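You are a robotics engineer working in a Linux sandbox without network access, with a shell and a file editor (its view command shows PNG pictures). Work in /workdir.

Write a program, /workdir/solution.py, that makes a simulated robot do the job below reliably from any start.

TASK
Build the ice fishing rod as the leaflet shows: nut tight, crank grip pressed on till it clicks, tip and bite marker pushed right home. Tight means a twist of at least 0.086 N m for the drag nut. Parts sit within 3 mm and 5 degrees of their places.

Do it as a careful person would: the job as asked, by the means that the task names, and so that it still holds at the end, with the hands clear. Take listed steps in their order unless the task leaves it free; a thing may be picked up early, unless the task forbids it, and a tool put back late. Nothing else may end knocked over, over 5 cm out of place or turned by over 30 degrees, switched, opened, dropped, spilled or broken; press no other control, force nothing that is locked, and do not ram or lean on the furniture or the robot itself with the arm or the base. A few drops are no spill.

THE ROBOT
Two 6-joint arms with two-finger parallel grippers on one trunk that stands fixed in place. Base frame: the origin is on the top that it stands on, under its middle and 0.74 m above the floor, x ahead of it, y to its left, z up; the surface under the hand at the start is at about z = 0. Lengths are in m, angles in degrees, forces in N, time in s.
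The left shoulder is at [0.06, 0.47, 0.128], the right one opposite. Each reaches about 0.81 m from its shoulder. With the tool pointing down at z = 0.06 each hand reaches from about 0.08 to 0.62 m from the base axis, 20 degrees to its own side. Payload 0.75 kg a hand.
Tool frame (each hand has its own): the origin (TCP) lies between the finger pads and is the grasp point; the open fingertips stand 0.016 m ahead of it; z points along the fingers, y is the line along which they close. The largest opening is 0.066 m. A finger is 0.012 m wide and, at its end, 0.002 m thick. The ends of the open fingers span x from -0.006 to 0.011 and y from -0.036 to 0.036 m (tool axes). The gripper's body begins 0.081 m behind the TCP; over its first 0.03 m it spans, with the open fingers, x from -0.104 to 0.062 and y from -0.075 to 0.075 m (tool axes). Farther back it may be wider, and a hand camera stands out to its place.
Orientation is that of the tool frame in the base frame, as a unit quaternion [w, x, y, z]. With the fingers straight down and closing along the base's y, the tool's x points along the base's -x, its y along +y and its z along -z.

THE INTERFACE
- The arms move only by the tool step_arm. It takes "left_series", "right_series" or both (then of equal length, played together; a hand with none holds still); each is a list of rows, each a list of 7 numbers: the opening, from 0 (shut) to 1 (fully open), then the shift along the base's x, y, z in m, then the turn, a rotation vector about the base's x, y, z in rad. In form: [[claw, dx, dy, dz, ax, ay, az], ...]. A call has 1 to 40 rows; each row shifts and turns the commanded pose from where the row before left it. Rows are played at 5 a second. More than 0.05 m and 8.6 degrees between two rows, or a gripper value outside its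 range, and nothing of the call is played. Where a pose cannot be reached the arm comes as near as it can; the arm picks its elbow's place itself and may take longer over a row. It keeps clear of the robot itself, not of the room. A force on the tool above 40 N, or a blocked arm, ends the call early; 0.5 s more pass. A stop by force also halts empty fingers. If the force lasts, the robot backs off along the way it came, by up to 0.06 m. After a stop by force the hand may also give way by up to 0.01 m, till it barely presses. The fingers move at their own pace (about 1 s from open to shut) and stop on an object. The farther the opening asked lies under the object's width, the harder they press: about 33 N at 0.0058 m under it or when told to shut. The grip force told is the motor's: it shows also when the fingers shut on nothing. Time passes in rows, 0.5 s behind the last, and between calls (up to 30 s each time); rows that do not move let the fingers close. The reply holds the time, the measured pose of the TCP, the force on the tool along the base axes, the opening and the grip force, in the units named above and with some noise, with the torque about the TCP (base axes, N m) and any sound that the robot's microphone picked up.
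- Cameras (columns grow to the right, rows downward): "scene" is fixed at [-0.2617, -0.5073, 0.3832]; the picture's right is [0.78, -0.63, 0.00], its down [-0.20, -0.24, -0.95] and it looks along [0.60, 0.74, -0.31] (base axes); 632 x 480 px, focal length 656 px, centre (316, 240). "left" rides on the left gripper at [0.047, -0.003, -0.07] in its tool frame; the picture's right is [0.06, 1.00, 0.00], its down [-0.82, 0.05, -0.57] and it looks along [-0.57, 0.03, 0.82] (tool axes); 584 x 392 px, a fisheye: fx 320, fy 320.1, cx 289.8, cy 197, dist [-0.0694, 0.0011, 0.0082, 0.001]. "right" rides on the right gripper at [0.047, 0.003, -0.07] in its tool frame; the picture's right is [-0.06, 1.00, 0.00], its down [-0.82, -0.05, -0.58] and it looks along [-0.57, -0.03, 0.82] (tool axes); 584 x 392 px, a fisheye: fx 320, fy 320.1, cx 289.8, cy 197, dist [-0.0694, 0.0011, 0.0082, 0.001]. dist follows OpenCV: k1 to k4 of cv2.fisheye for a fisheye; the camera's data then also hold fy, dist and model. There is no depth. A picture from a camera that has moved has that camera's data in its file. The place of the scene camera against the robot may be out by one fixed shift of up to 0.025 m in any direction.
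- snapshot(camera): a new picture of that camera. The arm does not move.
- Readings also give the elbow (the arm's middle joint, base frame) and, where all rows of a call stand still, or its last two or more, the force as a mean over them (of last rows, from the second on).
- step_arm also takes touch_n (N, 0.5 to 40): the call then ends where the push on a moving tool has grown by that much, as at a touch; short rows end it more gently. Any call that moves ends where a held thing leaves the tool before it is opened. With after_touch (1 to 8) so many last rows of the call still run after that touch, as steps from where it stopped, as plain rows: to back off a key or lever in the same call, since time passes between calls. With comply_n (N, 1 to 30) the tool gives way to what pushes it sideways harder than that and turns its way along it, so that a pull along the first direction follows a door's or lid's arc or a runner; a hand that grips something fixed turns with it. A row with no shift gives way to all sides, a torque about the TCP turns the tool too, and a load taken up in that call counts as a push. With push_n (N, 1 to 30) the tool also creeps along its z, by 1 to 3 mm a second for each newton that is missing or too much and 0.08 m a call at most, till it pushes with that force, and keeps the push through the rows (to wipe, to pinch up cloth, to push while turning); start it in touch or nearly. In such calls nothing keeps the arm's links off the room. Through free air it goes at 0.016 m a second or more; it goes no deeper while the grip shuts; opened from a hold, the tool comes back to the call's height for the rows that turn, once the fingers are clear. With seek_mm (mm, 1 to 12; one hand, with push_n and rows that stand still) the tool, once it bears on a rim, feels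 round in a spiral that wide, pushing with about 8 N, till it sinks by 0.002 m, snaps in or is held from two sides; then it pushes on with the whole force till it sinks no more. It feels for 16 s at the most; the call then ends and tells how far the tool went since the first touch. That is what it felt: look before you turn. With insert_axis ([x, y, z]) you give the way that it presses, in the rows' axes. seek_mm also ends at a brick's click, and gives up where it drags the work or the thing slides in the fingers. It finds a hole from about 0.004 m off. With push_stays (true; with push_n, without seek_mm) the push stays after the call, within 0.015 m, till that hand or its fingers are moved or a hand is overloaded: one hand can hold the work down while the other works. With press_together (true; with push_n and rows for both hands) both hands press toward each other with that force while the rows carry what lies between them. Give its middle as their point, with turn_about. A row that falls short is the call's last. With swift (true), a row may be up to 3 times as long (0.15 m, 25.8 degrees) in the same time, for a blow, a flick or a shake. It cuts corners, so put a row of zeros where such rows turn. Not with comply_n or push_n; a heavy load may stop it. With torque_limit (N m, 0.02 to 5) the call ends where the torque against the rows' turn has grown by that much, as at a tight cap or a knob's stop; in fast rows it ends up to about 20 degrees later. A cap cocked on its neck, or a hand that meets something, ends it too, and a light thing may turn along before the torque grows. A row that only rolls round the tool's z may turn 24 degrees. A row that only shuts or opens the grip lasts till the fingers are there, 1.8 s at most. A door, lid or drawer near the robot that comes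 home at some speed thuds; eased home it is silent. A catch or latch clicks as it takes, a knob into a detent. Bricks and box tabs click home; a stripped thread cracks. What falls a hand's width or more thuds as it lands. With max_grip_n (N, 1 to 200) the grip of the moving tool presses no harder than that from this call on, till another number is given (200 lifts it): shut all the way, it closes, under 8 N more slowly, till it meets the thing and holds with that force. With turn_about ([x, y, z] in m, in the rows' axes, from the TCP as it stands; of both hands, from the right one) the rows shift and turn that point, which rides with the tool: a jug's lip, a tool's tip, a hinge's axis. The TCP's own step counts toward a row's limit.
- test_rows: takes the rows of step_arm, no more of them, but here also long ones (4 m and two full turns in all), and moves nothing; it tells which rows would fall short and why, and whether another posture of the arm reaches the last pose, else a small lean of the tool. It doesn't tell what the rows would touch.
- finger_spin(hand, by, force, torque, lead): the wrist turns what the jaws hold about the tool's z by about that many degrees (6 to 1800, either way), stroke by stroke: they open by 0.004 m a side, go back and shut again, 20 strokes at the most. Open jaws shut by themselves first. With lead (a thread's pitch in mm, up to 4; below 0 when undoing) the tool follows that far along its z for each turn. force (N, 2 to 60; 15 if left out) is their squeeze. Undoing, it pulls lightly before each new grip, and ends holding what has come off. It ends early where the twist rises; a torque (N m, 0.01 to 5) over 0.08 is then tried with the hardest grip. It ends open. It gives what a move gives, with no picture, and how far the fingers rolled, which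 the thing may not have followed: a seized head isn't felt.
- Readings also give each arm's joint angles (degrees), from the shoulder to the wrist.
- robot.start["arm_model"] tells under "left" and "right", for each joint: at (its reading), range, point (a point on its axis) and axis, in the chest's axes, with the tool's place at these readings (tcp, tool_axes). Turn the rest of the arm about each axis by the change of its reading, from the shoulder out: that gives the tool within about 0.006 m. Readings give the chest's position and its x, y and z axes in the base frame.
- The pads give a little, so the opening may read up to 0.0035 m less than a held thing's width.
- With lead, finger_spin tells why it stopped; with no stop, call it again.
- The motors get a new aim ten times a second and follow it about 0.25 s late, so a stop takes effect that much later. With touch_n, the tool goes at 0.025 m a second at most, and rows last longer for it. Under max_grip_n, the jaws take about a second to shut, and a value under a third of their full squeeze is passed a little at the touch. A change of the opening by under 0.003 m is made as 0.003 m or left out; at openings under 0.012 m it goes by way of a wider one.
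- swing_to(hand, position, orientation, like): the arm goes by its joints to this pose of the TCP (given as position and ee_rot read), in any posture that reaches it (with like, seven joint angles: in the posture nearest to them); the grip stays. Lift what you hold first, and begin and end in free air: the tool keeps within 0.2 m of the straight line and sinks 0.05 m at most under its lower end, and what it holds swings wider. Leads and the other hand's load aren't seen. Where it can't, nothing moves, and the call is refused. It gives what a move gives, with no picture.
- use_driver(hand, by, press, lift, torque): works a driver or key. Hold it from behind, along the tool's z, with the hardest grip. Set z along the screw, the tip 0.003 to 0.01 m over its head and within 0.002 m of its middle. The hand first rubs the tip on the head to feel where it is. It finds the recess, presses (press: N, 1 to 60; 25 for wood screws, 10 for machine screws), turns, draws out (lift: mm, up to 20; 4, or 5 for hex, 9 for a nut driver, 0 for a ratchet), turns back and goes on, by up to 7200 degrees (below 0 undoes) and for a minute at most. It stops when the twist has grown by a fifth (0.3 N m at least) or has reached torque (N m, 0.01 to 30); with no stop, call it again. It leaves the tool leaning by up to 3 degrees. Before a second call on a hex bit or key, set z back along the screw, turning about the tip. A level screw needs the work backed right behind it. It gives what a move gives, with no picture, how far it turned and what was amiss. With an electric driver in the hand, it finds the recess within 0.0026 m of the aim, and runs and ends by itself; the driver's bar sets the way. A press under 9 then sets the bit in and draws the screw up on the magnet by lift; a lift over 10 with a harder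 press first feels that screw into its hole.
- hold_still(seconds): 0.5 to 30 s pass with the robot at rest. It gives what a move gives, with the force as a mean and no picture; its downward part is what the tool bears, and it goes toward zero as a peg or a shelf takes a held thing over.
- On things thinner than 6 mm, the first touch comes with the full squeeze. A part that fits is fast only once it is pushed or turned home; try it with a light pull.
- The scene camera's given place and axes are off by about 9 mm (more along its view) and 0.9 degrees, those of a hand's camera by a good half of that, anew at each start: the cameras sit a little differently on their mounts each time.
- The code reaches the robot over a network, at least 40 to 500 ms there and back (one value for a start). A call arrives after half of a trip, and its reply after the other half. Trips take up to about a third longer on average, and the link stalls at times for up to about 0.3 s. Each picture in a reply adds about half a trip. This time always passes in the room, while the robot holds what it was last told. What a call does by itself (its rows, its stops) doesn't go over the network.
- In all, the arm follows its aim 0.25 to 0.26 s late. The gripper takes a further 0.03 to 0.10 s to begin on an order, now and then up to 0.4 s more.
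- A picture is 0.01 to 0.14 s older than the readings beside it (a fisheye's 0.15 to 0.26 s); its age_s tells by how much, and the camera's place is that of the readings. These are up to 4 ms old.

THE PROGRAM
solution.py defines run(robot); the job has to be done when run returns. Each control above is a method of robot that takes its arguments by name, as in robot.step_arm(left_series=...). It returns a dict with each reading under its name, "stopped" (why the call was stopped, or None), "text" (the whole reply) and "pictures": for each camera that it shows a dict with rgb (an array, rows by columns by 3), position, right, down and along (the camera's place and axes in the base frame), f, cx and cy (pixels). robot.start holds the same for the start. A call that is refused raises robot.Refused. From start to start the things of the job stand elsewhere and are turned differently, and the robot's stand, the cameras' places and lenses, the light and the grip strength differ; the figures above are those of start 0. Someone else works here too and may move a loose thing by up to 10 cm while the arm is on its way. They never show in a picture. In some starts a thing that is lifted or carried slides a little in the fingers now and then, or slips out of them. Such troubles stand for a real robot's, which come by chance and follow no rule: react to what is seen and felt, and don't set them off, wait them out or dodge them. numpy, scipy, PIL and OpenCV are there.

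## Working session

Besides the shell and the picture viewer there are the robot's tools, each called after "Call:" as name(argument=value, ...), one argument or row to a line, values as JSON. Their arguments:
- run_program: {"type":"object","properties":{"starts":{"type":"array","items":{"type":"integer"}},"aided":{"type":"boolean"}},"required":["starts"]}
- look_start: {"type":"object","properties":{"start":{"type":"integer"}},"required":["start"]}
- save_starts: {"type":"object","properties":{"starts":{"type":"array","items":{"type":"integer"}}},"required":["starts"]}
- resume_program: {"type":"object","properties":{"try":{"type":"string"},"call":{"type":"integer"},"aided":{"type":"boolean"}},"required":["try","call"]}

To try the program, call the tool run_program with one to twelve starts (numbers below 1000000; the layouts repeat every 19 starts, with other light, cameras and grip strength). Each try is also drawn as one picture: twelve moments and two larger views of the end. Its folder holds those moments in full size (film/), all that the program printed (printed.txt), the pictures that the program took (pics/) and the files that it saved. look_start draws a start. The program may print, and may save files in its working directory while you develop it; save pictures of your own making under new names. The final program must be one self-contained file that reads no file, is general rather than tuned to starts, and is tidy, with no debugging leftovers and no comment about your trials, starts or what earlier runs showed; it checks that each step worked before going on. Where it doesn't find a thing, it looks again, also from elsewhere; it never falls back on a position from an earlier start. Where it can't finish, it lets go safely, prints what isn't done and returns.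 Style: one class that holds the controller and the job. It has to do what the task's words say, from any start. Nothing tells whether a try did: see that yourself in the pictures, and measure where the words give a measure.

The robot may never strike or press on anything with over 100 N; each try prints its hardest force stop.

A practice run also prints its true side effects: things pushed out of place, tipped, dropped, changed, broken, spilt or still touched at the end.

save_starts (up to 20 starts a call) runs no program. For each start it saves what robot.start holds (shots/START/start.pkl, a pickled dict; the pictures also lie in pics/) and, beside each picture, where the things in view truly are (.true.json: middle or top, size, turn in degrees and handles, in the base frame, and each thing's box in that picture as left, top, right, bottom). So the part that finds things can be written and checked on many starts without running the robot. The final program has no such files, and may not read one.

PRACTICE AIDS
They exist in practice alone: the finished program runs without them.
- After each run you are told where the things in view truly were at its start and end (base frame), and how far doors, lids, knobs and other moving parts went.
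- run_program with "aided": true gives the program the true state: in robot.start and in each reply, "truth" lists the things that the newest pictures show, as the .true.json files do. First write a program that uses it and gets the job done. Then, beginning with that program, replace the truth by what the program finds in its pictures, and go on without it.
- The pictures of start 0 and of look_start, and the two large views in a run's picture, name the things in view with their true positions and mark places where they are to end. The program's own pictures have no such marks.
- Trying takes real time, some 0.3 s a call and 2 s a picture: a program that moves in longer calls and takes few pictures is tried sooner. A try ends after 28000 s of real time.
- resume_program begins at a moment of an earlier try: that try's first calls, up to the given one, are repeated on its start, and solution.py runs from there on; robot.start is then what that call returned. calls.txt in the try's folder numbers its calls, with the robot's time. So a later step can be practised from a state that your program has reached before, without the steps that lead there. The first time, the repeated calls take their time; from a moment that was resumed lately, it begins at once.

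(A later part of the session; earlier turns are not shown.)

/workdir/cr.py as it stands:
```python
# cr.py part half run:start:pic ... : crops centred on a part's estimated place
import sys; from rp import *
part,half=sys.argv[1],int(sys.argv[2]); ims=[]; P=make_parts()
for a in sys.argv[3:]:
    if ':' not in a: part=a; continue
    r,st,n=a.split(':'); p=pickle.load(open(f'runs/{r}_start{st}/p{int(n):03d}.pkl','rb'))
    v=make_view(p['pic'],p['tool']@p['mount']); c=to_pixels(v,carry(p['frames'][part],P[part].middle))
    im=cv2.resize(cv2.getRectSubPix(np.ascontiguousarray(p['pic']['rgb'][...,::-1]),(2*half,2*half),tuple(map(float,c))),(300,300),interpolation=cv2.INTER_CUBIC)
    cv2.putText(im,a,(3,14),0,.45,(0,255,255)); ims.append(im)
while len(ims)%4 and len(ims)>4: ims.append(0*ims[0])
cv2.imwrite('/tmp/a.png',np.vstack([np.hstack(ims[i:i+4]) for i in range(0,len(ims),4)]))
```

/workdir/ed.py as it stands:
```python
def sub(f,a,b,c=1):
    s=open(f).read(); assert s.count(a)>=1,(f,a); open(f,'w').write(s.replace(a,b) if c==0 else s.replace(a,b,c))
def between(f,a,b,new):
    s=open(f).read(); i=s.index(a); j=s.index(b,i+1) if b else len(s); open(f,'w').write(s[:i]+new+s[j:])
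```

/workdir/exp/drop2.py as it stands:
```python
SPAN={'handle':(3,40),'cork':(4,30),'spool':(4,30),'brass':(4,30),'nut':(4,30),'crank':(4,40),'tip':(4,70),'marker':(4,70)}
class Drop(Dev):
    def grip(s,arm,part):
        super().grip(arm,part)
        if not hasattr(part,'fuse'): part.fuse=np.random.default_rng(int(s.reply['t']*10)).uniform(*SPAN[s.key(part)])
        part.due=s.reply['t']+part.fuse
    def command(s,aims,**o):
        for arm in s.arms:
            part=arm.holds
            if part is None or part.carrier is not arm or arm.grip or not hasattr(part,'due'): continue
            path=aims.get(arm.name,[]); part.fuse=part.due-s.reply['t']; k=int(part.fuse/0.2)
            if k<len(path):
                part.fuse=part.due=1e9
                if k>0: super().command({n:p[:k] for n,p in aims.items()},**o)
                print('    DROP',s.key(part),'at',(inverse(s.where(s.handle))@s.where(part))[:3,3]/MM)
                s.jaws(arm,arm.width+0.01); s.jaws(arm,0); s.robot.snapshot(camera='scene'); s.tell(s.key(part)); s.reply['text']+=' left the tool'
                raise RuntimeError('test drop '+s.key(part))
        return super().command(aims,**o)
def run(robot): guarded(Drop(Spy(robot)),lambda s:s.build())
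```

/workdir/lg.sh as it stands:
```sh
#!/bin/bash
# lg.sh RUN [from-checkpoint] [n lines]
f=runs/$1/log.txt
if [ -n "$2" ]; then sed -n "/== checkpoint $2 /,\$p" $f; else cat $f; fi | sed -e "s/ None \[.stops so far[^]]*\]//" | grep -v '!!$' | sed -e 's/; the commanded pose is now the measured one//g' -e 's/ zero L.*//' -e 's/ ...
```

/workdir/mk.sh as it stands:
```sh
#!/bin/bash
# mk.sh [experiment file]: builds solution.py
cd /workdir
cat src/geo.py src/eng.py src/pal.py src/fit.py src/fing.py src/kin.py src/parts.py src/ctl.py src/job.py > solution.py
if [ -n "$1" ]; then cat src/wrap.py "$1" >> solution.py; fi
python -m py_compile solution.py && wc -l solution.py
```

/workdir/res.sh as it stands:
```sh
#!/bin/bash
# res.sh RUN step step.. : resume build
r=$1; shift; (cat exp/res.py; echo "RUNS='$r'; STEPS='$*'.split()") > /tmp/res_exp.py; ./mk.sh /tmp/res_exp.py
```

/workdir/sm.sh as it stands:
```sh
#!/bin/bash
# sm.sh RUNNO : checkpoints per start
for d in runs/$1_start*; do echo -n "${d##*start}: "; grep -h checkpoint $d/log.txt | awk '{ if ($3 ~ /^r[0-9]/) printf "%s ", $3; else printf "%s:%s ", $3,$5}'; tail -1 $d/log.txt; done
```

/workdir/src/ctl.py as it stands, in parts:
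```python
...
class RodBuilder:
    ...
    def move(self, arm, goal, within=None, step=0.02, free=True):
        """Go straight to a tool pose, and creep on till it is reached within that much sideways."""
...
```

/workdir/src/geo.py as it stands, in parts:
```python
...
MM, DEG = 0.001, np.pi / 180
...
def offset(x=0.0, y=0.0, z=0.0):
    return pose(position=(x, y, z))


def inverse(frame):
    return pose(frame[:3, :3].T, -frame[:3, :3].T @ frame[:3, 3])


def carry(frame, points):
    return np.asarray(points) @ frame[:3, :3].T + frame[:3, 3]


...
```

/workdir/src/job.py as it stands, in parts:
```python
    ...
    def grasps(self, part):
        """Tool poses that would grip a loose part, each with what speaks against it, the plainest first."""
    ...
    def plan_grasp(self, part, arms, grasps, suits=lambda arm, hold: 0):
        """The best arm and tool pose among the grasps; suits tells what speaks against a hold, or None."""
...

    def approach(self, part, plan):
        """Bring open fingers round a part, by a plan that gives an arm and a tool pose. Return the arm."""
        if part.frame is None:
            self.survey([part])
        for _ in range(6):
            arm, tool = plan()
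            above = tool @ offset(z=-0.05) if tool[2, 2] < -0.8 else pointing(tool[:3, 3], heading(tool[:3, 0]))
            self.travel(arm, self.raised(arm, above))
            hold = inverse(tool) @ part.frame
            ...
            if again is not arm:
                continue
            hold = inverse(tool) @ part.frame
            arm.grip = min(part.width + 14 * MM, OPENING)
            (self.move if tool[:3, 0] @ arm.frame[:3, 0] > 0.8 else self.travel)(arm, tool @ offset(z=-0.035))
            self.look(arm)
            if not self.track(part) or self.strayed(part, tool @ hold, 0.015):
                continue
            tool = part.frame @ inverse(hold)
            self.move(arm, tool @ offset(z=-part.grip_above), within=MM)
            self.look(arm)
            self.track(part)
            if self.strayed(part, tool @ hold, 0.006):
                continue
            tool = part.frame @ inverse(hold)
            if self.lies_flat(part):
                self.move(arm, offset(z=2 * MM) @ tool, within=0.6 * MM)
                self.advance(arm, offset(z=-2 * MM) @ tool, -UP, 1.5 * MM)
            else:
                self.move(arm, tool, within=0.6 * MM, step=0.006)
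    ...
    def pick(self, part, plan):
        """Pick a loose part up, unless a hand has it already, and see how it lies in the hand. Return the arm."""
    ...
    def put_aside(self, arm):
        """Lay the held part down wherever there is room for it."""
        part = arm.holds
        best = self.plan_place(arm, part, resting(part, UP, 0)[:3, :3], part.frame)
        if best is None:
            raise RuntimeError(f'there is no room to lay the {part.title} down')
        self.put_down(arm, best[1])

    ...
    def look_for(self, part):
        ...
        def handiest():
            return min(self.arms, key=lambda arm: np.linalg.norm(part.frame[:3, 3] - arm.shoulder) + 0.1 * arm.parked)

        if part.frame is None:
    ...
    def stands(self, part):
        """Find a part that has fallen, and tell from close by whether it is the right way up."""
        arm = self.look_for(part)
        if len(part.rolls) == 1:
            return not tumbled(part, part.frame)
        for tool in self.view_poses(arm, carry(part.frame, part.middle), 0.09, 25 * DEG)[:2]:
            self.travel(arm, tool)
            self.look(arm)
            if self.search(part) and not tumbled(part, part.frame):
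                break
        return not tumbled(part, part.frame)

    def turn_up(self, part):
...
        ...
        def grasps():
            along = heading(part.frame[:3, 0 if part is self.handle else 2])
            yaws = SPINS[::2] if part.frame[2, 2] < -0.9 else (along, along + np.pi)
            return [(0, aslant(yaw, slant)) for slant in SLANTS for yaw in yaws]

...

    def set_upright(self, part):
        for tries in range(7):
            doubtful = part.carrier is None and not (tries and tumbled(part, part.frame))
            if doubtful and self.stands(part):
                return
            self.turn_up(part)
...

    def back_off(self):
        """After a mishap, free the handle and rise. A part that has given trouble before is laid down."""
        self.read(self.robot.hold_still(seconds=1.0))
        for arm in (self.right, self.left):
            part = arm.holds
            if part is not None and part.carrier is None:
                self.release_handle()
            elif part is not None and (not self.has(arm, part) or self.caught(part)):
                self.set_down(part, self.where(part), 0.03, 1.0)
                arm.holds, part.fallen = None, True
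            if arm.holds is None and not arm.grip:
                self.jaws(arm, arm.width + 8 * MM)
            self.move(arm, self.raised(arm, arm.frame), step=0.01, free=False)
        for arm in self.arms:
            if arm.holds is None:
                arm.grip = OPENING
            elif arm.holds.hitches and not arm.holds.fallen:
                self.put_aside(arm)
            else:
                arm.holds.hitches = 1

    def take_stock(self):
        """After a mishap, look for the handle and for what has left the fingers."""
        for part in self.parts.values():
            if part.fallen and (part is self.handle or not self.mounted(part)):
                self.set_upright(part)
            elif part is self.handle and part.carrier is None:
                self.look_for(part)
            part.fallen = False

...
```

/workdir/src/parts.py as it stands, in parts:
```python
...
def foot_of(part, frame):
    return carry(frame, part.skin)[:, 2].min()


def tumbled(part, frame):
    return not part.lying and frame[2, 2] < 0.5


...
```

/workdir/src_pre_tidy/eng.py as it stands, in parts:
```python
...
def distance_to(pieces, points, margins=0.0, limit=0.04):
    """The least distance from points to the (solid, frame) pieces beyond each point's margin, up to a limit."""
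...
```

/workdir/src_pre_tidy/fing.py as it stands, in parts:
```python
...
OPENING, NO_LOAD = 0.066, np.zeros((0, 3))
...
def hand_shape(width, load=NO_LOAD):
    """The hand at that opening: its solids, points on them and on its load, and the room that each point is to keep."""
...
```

```bash
cd /workdir && ./sm.sh 056; ./lg.sh 056_start76 brass 40 160; echo ------; ./lg.sh 056_start87 tip 75 170
```

```text
76: r25 handle:61 r88 cork:104 r140 spool:156 r185 brass:294 r317 r336 r355 r374 r393 r412 calls 417 pictures 84 t 572.5 cpu 33
83: handle:47 cork:97 r131 spool:147 r173 brass:243 nut:451 r515 crank:548 r599 tip:697 marker:767 calls 768 pictures 103 t 968.1 cpu 27
84: handle:43 r87 cork:103 spool:166 r188 brass:267 r302 nut:664 r695 crank:802 tip:883 r932 marker:1029 calls 1030 pictures 155 t 1290.3 cpu 68
85: r29 handle:63 r93 cork:109 r147 spool:163 r193 brass:209 nut:413 r445 crank:576 r606 tip:708 r760 marker:859 calls 860 pictures 132 t 1223.8 cpu 35
86: handle:44 r67 cork:83 r106 spool:122 r143 brass:224 r259 nut:527 r583 r652 r702 r777 r832 r861 calls 866 pictures 157 t 1338.7 cpu 65
87: handle:47 r68 cork:191 r224 spool:240 r278 brass:294 nut:486 r562 crank:605 tip:672 r702 r769 r799 r863 r927 r955 calls 969 pictures 160 t 1447.4 cpu 58
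== checkpoint brass call 294 t 382.5
 [297] p59 track nut ok 0.94/1.00 s0 err [ 0.6 -1. 0.6]
 [300] p60 track nut ok 0.91/1.00 s0 err [ 0.5 -1.1 0.8]
 [304] p61 track nut ok 0.89/1.00 s0 err [ 0.5 -1.1 0.7]
 before grip nut [-0.1 -0. 15.7]
 [307] jaws left 0 -> 23.7 force 33.3
 [310] p62 track nut ok 0.89/0.77 s0 err [ 0.4 -1.3 0.9] in hand [-0.3 0. 15.8] axis [ 0.2 0.2 -57.3]
 [313] p63 track nut ok 0.87/0.75 s0 err [-0.5 -1.7 -0.1] in hand [-0.3 0. 15.7] axis [ -0.1 0.3 -57.3]
 [313] p63 track handle ok 0.83/0.45 s0 err [ 1.1 -1.3 0.1] yaw 0.0
 DROP nut at [ 2.2 1. 44.8]
 [315] jaws left 33 -> 33.3 force 0.1
 [316] jaws left 0 -> 0.0 force 25.1
 TRUE nut ([0.317, -0.053, 0.013], [0.006, 0.02], 'yaw', -178.0, 'tilt', 180)
Mishap: test drop nut
== checkpoint r317 call 317 t 408.6
 [320] jaws left 8 -> 8.1 force 0.0
 [325] p65 track handle ok 0.82/0.91 s0 err [ 0.9 -0.6 0.1] yaw 0.3
 [329] p66 track handle ok 0.78/0.82 s0 err [ 0.8 -1.1 0.1] yaw 0.3
 [333] p67 track handle ok 0.78/0.76 s0 err [ 1. -1.3 0.1] yaw 0.3
 [336] p68 track nut ok 0.86/1.00 s0 err [ 1.3 -2.1 -6.4]
 [336] p68 search nut ok 0.86/1.00 s0 err [ 1.3 -2.1 -6.4]
Mishap: the left hand has no room where it is to go
== checkpoint r336 call 336 t 435.0
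 [343] p69 track handle ok 0.86/0.90 s0 err [ 1.5 -1. 0.1] yaw 0.5
 [347] p70 track handle ok 0.82/0.84 s0 err [ 1.4 -1.5 0.1] yaw 0.5
 [352] p71 track handle ok 0.77/0.93 s1 err [ 0.8 -2.1 0.1] yaw 0.3
 [355] p72 track nut ok 0.90/1.00 s0 err [ 0.6 -2.6 -6.7]
Mishap: the left hand has no room where it is to go
== checkpoint r355 call 355 t 465.6
 [362] p73 track handle ok 0.89/1.00 s0 err [ 0.5 -1.8 0.1] yaw -0.0
 [366] p74 track handle ok 0.79/0.93 s0 err [ 0.3 -1.8 0.1] yaw 0.1
 [371] p75 track handle ok 0.79/0.78 s0 err [ 0.6 -1.7 0.1] yaw 0.2
 [374] p76 track nut ok 0.90/1.00 s0 err [ 0.6 -2.3 -6.7]
Mishap: the left hand has no room where it is to go
== checkpoint r374 call 374 t 497.2
 [381] p77 track handle ok 0.84/0.79 s0 err [ 1.1 -1.5 0.1] yaw 0.4
 [385] p78 track handle ok 0.77/0.78 s0 err [ 0.9 -1.7 0.1] yaw 0.4
 [390] p79 track handle ok 0.78/0.93 s0 err [ 0.5 -1.9 0.1] yaw 0.3
 [393] p80 track nut ok 0.90/1.00 s0 err [ 0.4 -2.8 -6.9]
Mishap: the left hand has no room where it is to go
------
== checkpoint tip call 672 t 992.0
 [675] p107 track marker ok 0.91/1.00 s1 err [ 4.6 -2.1 -0. ] yaw 0.3
 [678] p108 track marker ok 0.90/1.00 s0 err [ 4.6 -2. -0. ] yaw 0.2
 [682] p109 track marker ok 0.82/1.00 s0 err [ 4.6 -2. -0. ] yaw 0.1
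 before grip marker [ 2.8 0.4 11.7]
 [685] jaws right 0 -> 9.9 force 31.3
 [688] p110 track marker ok 0.84/0.61 s1 err [ 4.6 -2.5 -1. ] yaw -0.1 in hand [ 2.8 0. 12.4] axis [56.8 -0.5 -7.7]
 [693] p111 track handle ok 0.94/0.74 s0 err [ 4.7 -1.9 0. ] yaw 0.2
 DROP marker at [297.4 2.5 107.8]
 [700] step_arm !! None ['heard: thud']
 [700] jaws right 20 -> 20.0 force 0.0
 [701] jaws right 0 -> 0.0 force 24.1
 TRUE marker ([0.176, -0.238, 0.006], [-0.002, 0.013], 'yaw', 86.0, 'tilt', 157)
Mishap: test drop marker
== checkpoint r702 call 702 t 1034.0
 [704] jaws right 8 -> 8.0 force 0.1
 [706] jaws left 54 -> 54.1 force 0.0
 [711] p113 track handle ok 0.82/0.92 s0 err [ 4.9 -1.5 0. ] yaw 0.3
 [716] p114 track tip ok 0.99/0.32 s0 err [ 4.4 -1.5 0.5] yaw 0.0 on handle [53.6 0.1 13.6] axis [57.3 -0.2 -0.3] TRUE z [0.003, 0.024] tilt 39
 [720] p115 track tip ok 0.96/0.92 s0 err [ 4.4 -1.3 0.5] yaw 0.0 on handle [53.5 0.1 13.5] axis [57.3 -0.2 -0.2] TRUE z [0.003, 0.024] tilt 39
 [723] p116 track marker ok 0.67/1.00 s1 err [ 4.5 -0.7 -1. ] yaw -179.9
 [727] p117 track tip ok 0.96/0.93 s0 err [ 4.5 -1.1 0.5] yaw -0.0 on handle [53.5 0.1 13.4] axis [57.3 -0.2 -0. ] TRUE z [0.003, 0.024] tilt 39
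 [731] p118 track tip ok 0.99/0.32 s0 err [ 4.4 -1. 0.5] yaw -0.1 on handle [53.5 0.1 13.4] axis [57.3 -0.2 0. ] TRUE z [0.003, 0.024] tilt 39
 [734] p119 track marker ok 0.66/1.00 s0 err [ 4.4 -0.7 -1. ] yaw -179.9
 [737] p120 track marker ok 0.62/1.00 s1 err [ 4.4 -0.3 -1. ] yaw -179.7
 [742] p121 track marker ok 0.60/1.00 s1 err [ 4.2 -0.1 -1. ] yaw -179.7
 before grip marker [ 3.9 0.1 12.3]
 [747] jaws right 0 -> 9.9 force 31.1
 [750] p122 track marker FAIL 0.32/0.61 s0 err [ 3.8 0.2 -0.6] yaw 179.7 in hand [ 3.6 0. 12.3] axis [57.3 0.1 -0.3]
 [755] p123 track handle ok 0.92/0.74 s1 err [ 4.4 -0.6 0. ] yaw 0.2
 [760] jaws left 0 -> 26.0 force 30.8
 [765] p124 track tip ok 0.93/0.34 s0 err [ 5.1 -0.8 0.7] yaw 0.1 on handle [53.4 0.1 13.3] axis [57.3 -0.3 0.2] TRUE z [0.002, 0.024] tilt 39
 [769] p125 track marker FAIL 0.37/0.64 s0 err [ 3.4 -0.4 -1.4] yaw -179.9 in hand [ 3.6 0. 12.3] axis [57.3 0.1 -0.3]
Mishap: the bite marker is not seen in the hand
== checkpoint r769 call 769 t 1130.9
 [772] jaws left 42 -> 42.1 force 0.2
 [778] p126 track handle ok 0.86/0.93 s0 err [ 4. -1.3 0. ] yaw -0.4
 [784] p127 track handle ok 0.93/0.73 s0 err [ 4. -1.6 0. ] yaw -0.4
 [790] jaws left 0 -> 26.0 force 31.3
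 [795] p128 track tip ok 0.96/0.27 s1 err [ 3. -0.8 -1. ] yaw 0.3 on handle [53.4 0.2 13.4] axis [57.3 -0.4 0.4] TRUE z [0.004, 0.025] tilt 40
 [799] p129 track marker FAIL 0.35/0.64 s0 err [ 3.4 -0.7 -1.6] yaw -179.7 in hand [ 3.6 0. 12.3] axis [57.3 0.1 -0.3]
Mishap: the bite marker is not seen in the hand
== checkpoint r799 call 799 t 1180.2
 [801] jaws right 18 -> 17.9 force 0.1
 [803] jaws left 42 -> 42.1 force 0.1
 [809] p130 track handle ok 0.91/0.96 s0 err [ 4.7 -0.8 0. ] yaw -0.2
 [814] p131 track tip ok 0.98/0.32 s0 err [ 4.2 -0.8 0.8] yaw -0.9 on handle [53.4 0.2 13.3] axis [57.3 -0.4 0.5] TRUE z [0.002, 0.024] tilt 40
 [818] p132 track tip ok 0.94/0.93 s0 err [ 4.4 -0.6 0.7] yaw -0.8 on handle [53.4 0.2 13.3] axis [57.3 -0.4 0.5] TRUE z [0.002, 0.024] tilt 40
 [821] p133 track marker ok 0.67/1.00 s0 err [ 3.8 -0.4 -1. ] yaw 179.7
 [825] p134 track tip ok 0.96/0.93 s0 err [ 4.5 -0.4 0.7] yaw -0.8 on handle [53.4 0.2 13.3] axis [57.3 -0.4 0.5] TRUE z [0.002, 0.024] tilt 40
 [829] p135 track tip ok 0.98/0.32 s0 err [ 4.5 -0.4 0.7] yaw -0.8 on handle [53.4 0.2 13.2] axis [57.3 -0.4 0.6] TRUE z [0.002, 0.024] tilt 40
 [832] p136 track marker ok 0.66/1.00 s0 err [ 3.9 -0.3 -1. ] yaw 179.8
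 [835] p137 track marker ok 0.61/1.00 s0 err [ 4. -0. -1.] yaw 179.7
 [838] p138 track marker ok 0.59/1.00 s0 err [ 3.8 0.1 -1. ] yaw 179.6
 before grip marker [ 3.8 0.1 11.8]
 [843] jaws right 0 -> 9.9 force 31.4
 [846] p139 track marker FAIL 0.39/0.62 s0 err [ 3.8 -0.8 -0.9] yaw 179.8 in hand [ 3. 0. 11.9] axis [57.3 -0.1 -0.6]
 [851] p140 track handle ok 0.93/0.73 s1 err [ 4.4 -0.2 0. ] yaw -0.3
 [854] jaws left 0 -> 26.0 force 31.4
 [859] p141 track tip ok 0.93/0.34 s0 err [ 4.9 -1.2 -0.1] yaw -0.3 on handle [53.3 0.2 13.3] axis [57.3 -0.4 0.7] TRUE z [0.003, 0.024] tilt 40
 [863] p142 track marker FAIL 0.36/0.63 s0 err [ 3.3 0.1 -0.4] yaw 179.8 in hand [ 3. 0. 11.9] axis [57.3 -0.1 -0.6]
Mishap: the bite marker is not seen in the hand
== checkpoint r863 call 863 t 1276.8
 [865] jaws right 18 -> 17.9 force 0.0
 [867] jaws left 42 -> 42.1 force 0.0
 [873] p143 track handle ok 0.83/0.96 s0 err [ 5.1 -0.9 0. ] yaw 0.4
 [878] p144 track tip ok 0.99/0.31 s0 err [ 3.6 -0.8 0.9] yaw -0.3 on handle [53.3 0.2 13.2] axis [57.3 -0.4 0.7] TRUE z [0.002, 0.024] tilt 40
 [882] p145 track tip ok 0.96/0.92 s0 err [ 3.7 -0.6 0.9] yaw -0.3 on handle [53.2 0.2 13.4] axis [57.3 -0.4 0.6] TRUE z [0.002, 0.024] tilt 40
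 [885] p146 track marker ok 0.67/1.00 s1 err [ 4.1 -0.7 -1. ] yaw -179.9
 [889] p147 track tip ok 0.96/0.93 s0 err [ 3.8 -0.5 0.8] yaw -0.2 on handle [53.2 0.2 13.3] axis [57.3 -0.4 0.6] TRUE z [0.002, 0.024] tilt 40
 [893] p148 track tip ok 0.99/0.32 s0 err [ 3.6 -0.4 0.8] yaw -0.2 on handle [53.2 0.2 13.3] axis [57.3 -0.4 0.6] TRUE z [0.002, 0.024] tilt 40
 [896] p149 track marker ok 0.65/1.00 s0 err [ 4. -0.5 -1. ] yaw -179.9
 [899] p150 track marker ok 0.62/1.00 s1 err [ 4. -0.2 -1. ] yaw -179.8
 [903] p151 track marker ok 0.59/1.00 s0 err [ 3.9 0.1 -1. ] yaw -179.8
 before grip marker [ 2.5 0.1 11.9]
```

```bash
cd /workdir && ./lg.sh 056_start86 nut 75 170 | tail -62
```

```text
 [565] p96 track crank ok 0.68/1.00 s1 err [0. 0.6 0. ]
 [568] p97 track crank ok 0.68/1.00 s1 err [0.2 0.1 0.6]
 before grip crank [ 4.4 0.4 13.2]
 [573] jaws right 0 -> 11.7 force 33.1
 [576] p98 track crank ok 0.81/0.72 s2 err [0.9 0.3 0.7] in hand [ 4.2 -0. 13.2] axis [ 39.2 -0.5 -41.7]
 [580] p99 track crank ok 0.76/0.73 s2 err [ 1.1 -1.9 -1.3] in hand [ 4.5 -0. 12.8] axis [ 39.1 -0.5 -41.9]
 [580] p99 track handle ok 0.97/0.34 s0 err [ 1.4 -2.4 0. ] yaw 0.1
 [580] p99 track spool ok 0.79/0.20 s0 err [ 1.5 -2.2 0.1] on handle [-0.2 -0.3 11. ] axis [ 0.1 0.1 57.3] TRUE z [0.011, 0.036] tilt 0
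 DROP crank at [ -9.1 -18.1 57.1]
 [581] jaws right 22 -> 21.6 force 0.1
 [582] jaws right 0 -> 0.0 force 25.7
 TRUE crank ([0.198, 0.023, 0.031], [0.022, 0.041], 'yaw', -50.0, 'tilt', 89)
Mishap: test drop crank
== checkpoint r583 call 583 t 888.9
 [585] jaws right 8 -> 8.1 force 0.1
 [591] p101 track handle ok 0.75/0.73 s0 err [ 1.2 -0.2 0. ] yaw -0.1
 [595] p102 track spool ok 0.80/0.83 s1 err [1.7 0. 0.1] on handle [-0.1 -0.5 11.1] axis [-0.2 1.6 57.3] TRUE z [0.011, 0.035] tilt 0
 [599] p103 track spool ok 0.81/1.00 s0 err [1.5 0.3 0.2] on handle [-0.1 -0.6 11.2] axis [-0.7 2.4 57.2] TRUE z [0.011, 0.035] tilt 0
 [602] p104 track crank ok 0.95/1.00 s1 err [ 1.8 1.2 -4.2]
 [602] p104 search crank ok 0.95/1.00 s1 err [ 1.8 1.2 -4.2]
 [605] p105 track handle ok 0.89/0.68 s0 err [1.3 0.1 0. ] yaw -0.0
 [608] p106 track handle ok 0.86/0.55 s0 err [1.4 0.1 0. ] yaw -0.0
 [612] p107 track handle ok 0.83/0.51 s1 err [1.3 0.3 0. ] yaw -0.0
 before grip handle [ 3.1 -0.3 17.1]
 [616] jaws left 0 -> 23.1 force 33.0
 [619] p108 track handle ok 0.82/0.43 s0 err [ 1.1 0.4 29.2] yaw -0.3 in hand [ 3.1 0. 18.5] axis [ -0.2 0.1 -57.3]
 [623] jaws left 31 -> 30.9 force 0.0
 [626] p109 track handle ok 0.88/0.57 s0 err [ 1.7 0.3 -0. ] yaw -0.0
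 [630] p110 track spool ok 0.78/1.00 s0 err [1.8 0.1 0.1] on handle [-0.1 -0.6 11.2] axis [-0.7 2.6 57.2] TRUE z [0.011, 0.035] tilt 0
 [634] p111 track spool ok 0.78/0.86 s0 err [1.8 0. 0.2] on handle [-0. -0.6 11.2] axis [-1. 2.9 57.2] TRUE z [0.011, 0.035] tilt 0
 [639] p112 track handle ok 0.56/0.63 s2 err [ 1.3 -0.7 0.1] yaw -0.1
 [639] p112 track spool ok 0.81/1.00 s0 err [ 1.6 -0.8 0.2] on handle [-0. -0.6 11.2] axis [-1.1 2.9 57.2] TRUE z [0.011, 0.035] tilt 0
 [643] p113 track handle ok 0.61/0.73 s1 err [ 1.3 -0.8 0.1] yaw -0.1
 [643] p113 track spool ok 0.80/1.00 s0 err [ 1.6 -1. 0.2] on handle [-0. -0.6 11.2] axis [-1.1 2.9 57.2] TRUE z [0.011, 0.035] tilt 0
 [648] p114 track handle ok 0.79/0.76 s1 err [ 1.4 -0.9 0.1] yaw -0.1
 [648] p114 track spool ok 0.82/1.00 s0 err [ 1.7 -1.1 0.2] on handle [-0.1 -0.6 11.1] axis [-1.1 2.9 57.2] TRUE z [0.011, 0.035] tilt 0
 [652] p115 track handle ok 0.64/0.89 s0 err [ 1.4 -1. 0.1] yaw -0.0
 [652] p115 track spool ok 0.79/1.00 s0 err [ 1.7 -1.1 0.2] on handle [-0.1 -0.6 11.1] axis [-1.1 2.9 57.2] TRUE z [0.011, 0.035] tilt 0
Mishap: the spool's pin is not seen
== checkpoint r652 call 652 t 1006.2
 [659] p116 track handle ok 0.82/0.96 s0 err [ 1.9 -0.8 0.1] yaw 0.1
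 [663] p117 track spool ok 0.83/1.00 s0 err [ 2.1 -1.3 0.2] on handle [-0.1 -0.6 11.1] axis [-1. 3. 57.2] TRUE z [0.011, 0.035] tilt 0
 [667] p118 track spool ok 0.81/0.92 s0 err [ 1.8 -1.4 0.3] on handle [-0.1 -0.6 11.1] axis [-0.9 2.9 57.2] TRUE z [0.011, 0.035] tilt 0
 [671] p119 track handle ok 0.66/0.90 s0 err [ 1.6 -1.3 0.2] yaw 0.1
 [671] p119 track spool ok 0.80/1.00 s0 err [ 1.9 -1.5 0.2] on handle [-0.1 -0.6 11.1] axis [-0.9 2.9 57.2] TRUE z [0.011, 0.035] tilt 0
 [675] p120 track handle ok 0.66/0.76 s0 err [ 1.7 -1.4 0.2] yaw 0.1
 [675] p120 track spool ok 0.80/1.00 s0 err [ 2. -1.6 0.2] on handle [-0.1 -0.6 11.1] axis [-0.9 2.9 57.2] TRUE z [0.011, 0.035] tilt 0
 [680] p121 track handle ok 0.58/0.81 s0 err [ 1.6 -1.5 0.2] yaw 0.0
 [680] p121 track spool ok 0.81/1.00 s0 err [ 1.9 -1.7 0.2] on handle [-0.1 -0.6 11.1] axis [-0.9 2.9 57.2] TRUE z [0.011, 0.035] tilt 0
 [684] p122 track handle ok 0.64/0.76 s0 err [ 1.6 -1.6 0.2] yaw 0.0
 [684] p122 track spool ok 0.81/1.00 s0 err [ 1.9 -1.9 0.2] on handle [-0.1 -0.6 11. ] axis [-0.9 2.9 57.2] TRUE z [0.011, 0.035] tilt 0
 [688] p123 track crank FAIL 0.33/1.00 s0 err [-32.5 17.2 -4.3]
 [688] p123 track crank ok 0.90/1.00 s1 err [ 0.5 0.2 -2.5]
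 [688] p123 search crank ok 0.90/1.00 s1 err [ 0.5 0.2 -2.5]
 [691] p124 track crank ok 0.92/1.00 s0 err [ 0.5 -0.1 -2.4]
 [694] p125 track crank ok 0.92/1.00 s0 err [ 0.6 -0.1 -2.2]
 [699] p126 track crank ok 0.86/1.00 s1 err [ 0.7 -0.3 -2. ]
 before grip crank [ 3. -0.1 26.4]
 [702] jaws left 0 -> 0.0 force 25.3
Mishap: the fingers did not close on the crank grip
== checkpoint r702 call 702 t 1080.8
 [705] jaws left 8 -> 8.1 force 0.2
```

```bash
cd /workdir && python cr.py spool 110 056:86:102 056:86:113 056:86:125 056:86:150
```

```text
(no output)
```

View /tmp/a.png

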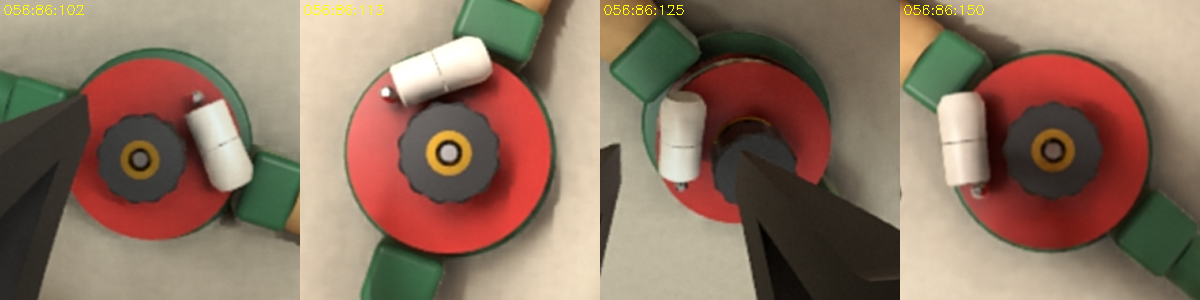

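```bash
cd /workdir && cat > /tmp/e8.py <<'EOF'
from ed import *
f='src/job.py'
sub(f,'''    def approach(self, part, plan):''','''    def opening_round(self, arm, tool, part):
        """The widest opening round a part that keeps the fingers off its neighbours, as far as any does."""
        widths, pieces = np.minimum(part.width + np.array([14, 10, 7, 5]) * MM, OPENING), self.pieces(arm, part)
        gaps = [min(distance_to(pieces, carry(tool, hand_shape(width).points)), MM) for width in widths]
        return widths[np.argmax(gaps + 0.1 * widths)]

    def approach(self, part, plan):''')
sub(f,'''            tool = part.frame @ inverse(hold)
            self.move(arm, tool @ offset(z=-part.grip_above), within=MM)
''','''            tool = part.frame @ inverse(hold)
            arm.grip = self.opening_round(arm, tool, part)
            self.move(arm, tool @ offset(z=-part.grip_above), within=MM)
''')
sub(f,'''            return min(self.arms, key=lambda arm: np.linalg.norm(part.frame[:3, 3] - arm.shoulder) + 0.1 * arm.parked)
''','''            return min(self.arms, key=lambda arm: np.linalg.norm(part.frame[:3, 3] - arm.shoulder) + 0.03 * arm.parked)
''')
sub(f,'''        if len(part.rolls) == 1:
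            return not tumbled(part, part.frame)
''','')
between(f,'    def set_upright(self, part):','    def back_off(self):','''    def set_right(self, part):
        """Find a part that has fallen, turn it the right way up, and take it off the reel if it may roll there."""
        for tries in range(7):
            doubtful = part.carrier is None and not (tries and tumbled(part, part.frame))
            if doubtful and self.stands(part):
                break
            self.turn_up(part)
        else:
            raise RuntimeError(f'the {part.title} does not come to rest the right way up')
        part.fallen = False
        if part.lying and foot_of(part, part.frame) > 16 * MM:
            self.put_aside(self.pick(part, lambda: self.plan_grasp(part, self.arms, self.grasps(part))))

''')
sub(f,'self.set_upright(part)','self.set_right(part)')
EOF
python /tmp/e8.py; cat exp/res.py; grep -n "def set_right" -B62 src/job.py | sed -n 1,36p
```

```text
def go(s):
    if s.tag[1].isdigit():
        try: RodBuilder.recover(s)
        except Mishap as e:
            print('trouble:',e); s.attempt(lambda: None) ; 
            for _ in range(3):
                try: s.recover(); break
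                except Mishap as e: print('trouble:',e)
    for name in STEPS:
        step={'handle': s.lay_out_handle, 'nut': s.fit_nut, 'crank': s.fit_crank, 'tip': s.push_on, 'marker': s.push_on}.get(name,s.slip_on)
        if not s.attempt(s.take_step,step,s.parts[name]): return print('Not done',name)
def run(robot):
    import glob,re
    t=robot.start['t']
    for f in sorted(glob.glob('/workdir/runs/0[3-9]*/log.txt'))[::-1]:
        for tag,tt in re.findall(r'== checkpoint (\w+) call \d+ t ([\d.]+)',open(f).read()):
            if abs(float(tt)-t)<1.5 and f.split('/')[3].startswith(RUNS):
                s=Dev.resume(robot,f.split('/')[3],tag); _print('resumed',f,tag); s.tag=tag
                return guarded(s,go)
    _print('no checkpoint',t)
668-        """Whether a held part is so far in, or so near a level mouth, that lifting it might lift the rod."""
669-        if part is self.handle or not self.known(part.base):
670-            return False
671-        mouth = self.where(part.base) @ part.mouth
672-        *aside, before = carry(inverse(mouth), self.where(part)[:3, 3])
673-        return np.hypot(*aside) < 0.01 and before < (-2 * MM if mouth[2, 2] > 0.5 else 0.015)
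674-
675-    def look_for(self, part):
676-        """Look from above for a loose part that may have moved. Return the arm that is best placed for it."""
677-        def handiest():
678-            return min(self.arms, key=lambda arm: np.linalg.norm(part.frame[:3, 3] - arm.shoulder) + 0.03 * arm.parked)
679-
680-        if part.frame is None:
681-            self.survey([part])
682-        arm = handiest()
683-        self.park(self.other(arm))
684-        self.travel(arm, self.view_poses(arm, carry(part.frame, part.middle), 0.115)[0])
685-        self.loosen(part, (5, 5, 0), (0, 0, 5))
686-        self.find(arm, part)
687-        return handiest()
688-
689-    def stands(self, part):
690-        """Find a part that has fallen, and tell from close by whether it is the right way up."""
691-        arm = self.look_for(part)
692-        for tool in self.view_poses(arm, carry(part.frame, part.middle), 0.09, 25 * DEG)[:2]:
693-            self.travel(arm, tool)
694-            self.look(arm)
695-            if self.search(part) and not tumbled(part, part.frame):
696-                break
697-        return not tumbled(part, part.frame)
698-
699-    def turn_up(self, part):
700-        """Roll a tumbled part a quarter turn: take it aslant, and lay it down with the hand aslant the other way."""
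701-        def aslant(yaw, slant):
702-            tilts = (0, slant) if part is self.handle else (slant, 0)
703-            depth = 13 * MM if part is self.parts['nut'] else 9 * MM
```

```bash
cd /workdir && cat > /tmp/e9.py <<'EOF'
from ed import *
f='src/job.py'
between(f,'    def set_right(self, part):','    def back_off(self):','''    def set_upright(self, part):
        for tries in range(7):
            doubtful = part.carrier is None and not (tries and tumbled(part, part.frame))
            if doubtful and self.stands(part):
                return
            self.turn_up(part)
        raise RuntimeError(f'the {part.title} does not come to rest the right way up')

    def keep_off_reel(self, part):
        """Find a slim part that has fallen; where it has come to lie on the reel, lay it on the table."""
        if part.carrier is not None or self.stands(part) and foot_of(part, part.frame) > 16 * MM:
            self.put_aside(self.pick(part, lambda: self.plan_grasp(part, self.arms, self.grasps(part))))

''')
sub(f,'self.set_right(part)','(self.keep_off_reel if part.lying else self.set_upright)(part)')
between('exp/res.py','    if s.tag[1].isdigit():','    for name in STEPS',"    if s.tag[1].isdigit(): s.mishap=RuntimeError('resumed')\n")
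EOF
python /tmp/e9.py; ./res.sh 056_start86 crank
```

```text
2112 solution.py
```

Call:
resume_program(
  try="056_start86",
  call=583,
  aided=true,
)

```text
start 86: the program ran to its end; ended at 1333 s after 283 calls; force stops 0; side effects: none; picture: runs/057_start86/film.png
truly, at the start (base frame, m): rod handle middle [0.126, -0.01, 0.02], turned -107.0 degrees; cork washer middle [0.36, 0.035, 0.02], turned -96.0 degrees; red line spool middle [0.107, -0.289, 0.012], turned 18.0 degrees; brass washer middle [0.354, -0.02, 0.019], turned -96.0 degrees; yellow rod tip middle [0.317, -0.21, 0.02], turned -93.0 degrees; bite marker middle [0.273, -0.196, 0.02], turned -93.0 degrees; drag nut middle [0.322, 0.252, 0.007], turned -96.0 degrees; crank grip middle [0.391, 0.271, 0.006], turned -98.0 degrees; parts board middle [0.361, 0.049, 0.012], turned -96.0 degrees; tip rest middle [0.295, -0.194, 0.011], turned -93.0 degrees; leaflet middle [0.555, -0.19, 0.133], turned -86.0 degrees; woolly hat middle [0.571, 0.398, 0.093], turned -75.0 degrees
truly, at the end (base frame, m): rod handle middle [0.211, 0.036, 0.02], turned -95.0 degrees; red line spool middle [0.209, 0.003, 0.023], turned 158.0 degrees; brass washer middle [0.209, 0.005, 0.026], turned -166.0 degrees; yellow rod tip middle [0.317, -0.21, 0.02], turned -93.0 degrees; bite marker middle [0.273, -0.196, 0.02], turned -93.0 degrees; drag nut middle [0.209, 0.004, 0.034], turned 2.0 degrees; crank grip middle [0.188, 0.012, 0.038], turned 1.0 degrees; parts board middle [0.362, 0.052, 0.012], turned -95.0 degrees; tip rest middle [0.295, -0.194, 0.011], turned -93.0 degrees; woolly hat middle [0.571, 0.398, 0.093], turned -75.0 degrees; leaflet middle [0.555, -0.19,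 0.133], turned -86.0 degrees
resumed /workdir/runs/056_start86/log.txt r583
Mishap: the fingers did not close on the crank grip
Mishap: the fingers did not close on the crank grip
Mishap: the fingers did not close on the crank grip
```

```bash
cd /workdir && ./lg.sh 057_start86 "" 200 130 | grep -E "crank|jaws|Mishap" | head -48
```

```text
 [3] jaws right 8 -> 8.1 force 0.0
 [20] p4 track crank ok 0.96/1.00 s1 err [ 1.6 1.3 -4.4]
 [20] p4 search crank ok 0.96/1.00 s1 err [ 1.6 1.3 -4.4]
 [24] p5 track crank ok 0.97/1.00 s1 err [ 1.5 0.5 -2.7]
 [24] p5 search crank ok 0.97/1.00 s1 err [ 1.5 0.5 -2.7]
 [27] p6 track crank ok 0.94/1.00 s1 err [ 1.4 0.2 -2.1]
 [30] p7 track crank ok 0.93/1.00 s1 err [ 1.4 0.4 -1.8]
 [36] p8 track crank ok 0.86/1.00 s0 err [ 1.5 0.3 -1.6]
 before grip crank [ 4. 0.6 27.2]
 [44] jaws left 0 -> 0.0 force 25.5
Mishap: the fingers did not close on the crank grip
 [47] jaws left 8 -> 8.1 force 0.0
 [63] p12 track crank ok 0.96/1.00 s1 err [ 0.9 -0.3 -1.1]
 [67] p13 track crank ok 0.98/1.00 s1 err [ 0.9 0.4 -2.4]
 [67] p13 search crank ok 0.98/1.00 s1 err [ 0.9 0.4 -2.4]
 [70] p14 track crank ok 0.94/1.00 s1 err [ 0.9 -0.2 -1.8]
 [73] p15 track crank ok 0.92/1.00 s1 err [ 1. -0. -1.4]
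 [80] p16 track crank ok 0.83/1.00 s1 err [ 1.1 -0.2 -1.4]
 before grip crank [ 3.8 0. 27.7]
 [88] jaws left 0 -> 0.0 force 25.5
Mishap: the fingers did not close on the crank grip
 [91] jaws left 8 -> 8.1 force 0.0
 [110] p20 track crank ok 0.96/1.00 s0 err [ 1. -0.7 -0.9]
 [114] p21 track crank ok 0.95/1.00 s1 err [ 0.9 -0.2 -3.9]
 [114] p21 search crank ok 0.95/1.00 s1 err [ 0.9 -0.2 -3.9]
 [117] p22 track crank ok 0.92/1.00 s1 err [ 0.4 -1. -2.7]
 [120] p23 track crank ok 0.93/1.00 s0 err [ 0.8 -0.8 -2.1]
 [127] p24 track crank ok 0.88/1.00 s0 err [ 0.9 -0.6 -1.9]
 before grip crank [ 3.6 -3.8 19.3]
 [132] jaws left 0 -> 0.0 force 25.7
Mishap: the fingers did not close on the crank grip
 [135] jaws left 8 -> 7.8 force 0.0
 [154] p28 track crank ok 0.97/1.00 s1 err [ 1.4 -0.3 -1.3]
 [158] p29 track crank ok 0.96/1.00 s2 err [ 1.3 -0.4 -3.9]
 [158] p29 search crank ok 0.96/1.00 s2 err [ 1.3 -0.4 -3.9]
 [161] p30 track crank ok 0.86/1.00 s1 err [ 1.5 -0.3 -2.3]
 [164] p31 track crank ok 0.85/1.00 s0 err [ 1.4 -0.2 -1.9]
 [169] p32 track crank ok 0.85/1.00 s0 err [ 1.3 -0. -1.5]
 before grip crank [ 2.9 0.4 11.8]
 [175] jaws left 0 -> 11.4 force 33.5
 [178] p33 track crank ok 0.84/0.60 s1 err [ 0.1 0.2 -0.5] in hand [ 0.5 0. 13.2] axis [-57.2 1.2 2.6]
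 [182] jaws left 19 -> 19.2 force 0.1
 [185] p34 track crank ok 0.79/1.00 s0 err [2. 0.6 1.7]
 [202] p38 track crank ok 0.89/1.00 s2 err [ 2. -0.5 0. ]
 [205] p39 track crank ok 0.84/1.00 s0 err [ 2. -0.3 0.4]
 [209] p40 track crank ok 0.81/1.00 s0 err [ 2. -0.2 0.6]
 before grip crank [ 2.8 -0. 12.6]
 [211] jaws left 0 -> 11.7 force 33.2
```

```bash
cd /workdir && ./res.sh 056_start87 marker
```

```text
2112 solution.py
```

Call:
resume_program(
  try="056_start87",
  call=702,
  aided=true,
)

```text
start 87: the program ran to its end; ended at 1189 s after 106 calls; force stops 0; side effects: none; picture: runs/058_start87/film.png
truly, at the start (base frame, m): rod handle middle [0.26, 0.105, 0.02], turned -148.0 degrees; cork washer middle [0.372, 0.366, 0.02], turned -116.0 degrees; red line spool middle [0.31, -0.202, 0.012], turned -43.0 degrees; brass washer middle [0.348, 0.317, 0.019], turned -116.0 degrees; yellow rod tip middle [0.479, 0.014, 0.02], turned -83.0 degrees; bite marker middle [0.433, 0.02, 0.02], turned -83.0 degrees; drag nut middle [0.377, 0.225, 0.007], turned -179.0 degrees; crank grip middle [0.551, 0.406, 0.006], turned 12.0 degrees; parts board middle [0.379, 0.38, 0.012], turned -116.0 degrees; tip rest middle [0.455, 0.026, 0.011], turned -83.0 degrees; leaflet middle [0.636, 0.098, 0.133], turned -90.0 degrees
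truly, at the end (base frame, m): rod handle middle [0.172, 0.078, 0.02], turned -91.0 degrees; red line spool middle [0.171, 0.045, 0.023], turned 12.0 degrees; brass washer middle [0.172, 0.045, 0.026], turned 144.0 degrees; yellow rod tip middle [0.167, -0.108, 0.013], turned -92.0 degrees; bite marker middle [0.164, -0.219, 0.011], turned -92.0 degrees; drag nut middle [0.171, 0.045, 0.034], turned -52.0 degrees; crank grip middle [0.193, 0.05, 0.038], turned -31.0 degrees; parts board middle [0.377, 0.38, 0.012], turned -117.0 degrees; tip rest middle [0.456, 0.027, 0.011], turned -84.0 degrees
resumed /workdir/runs/056_start87/log.txt r702
```

```bash
cd /workdir && ./mk.sh exp/drop2.py
```

```text
2116 solution.py
```

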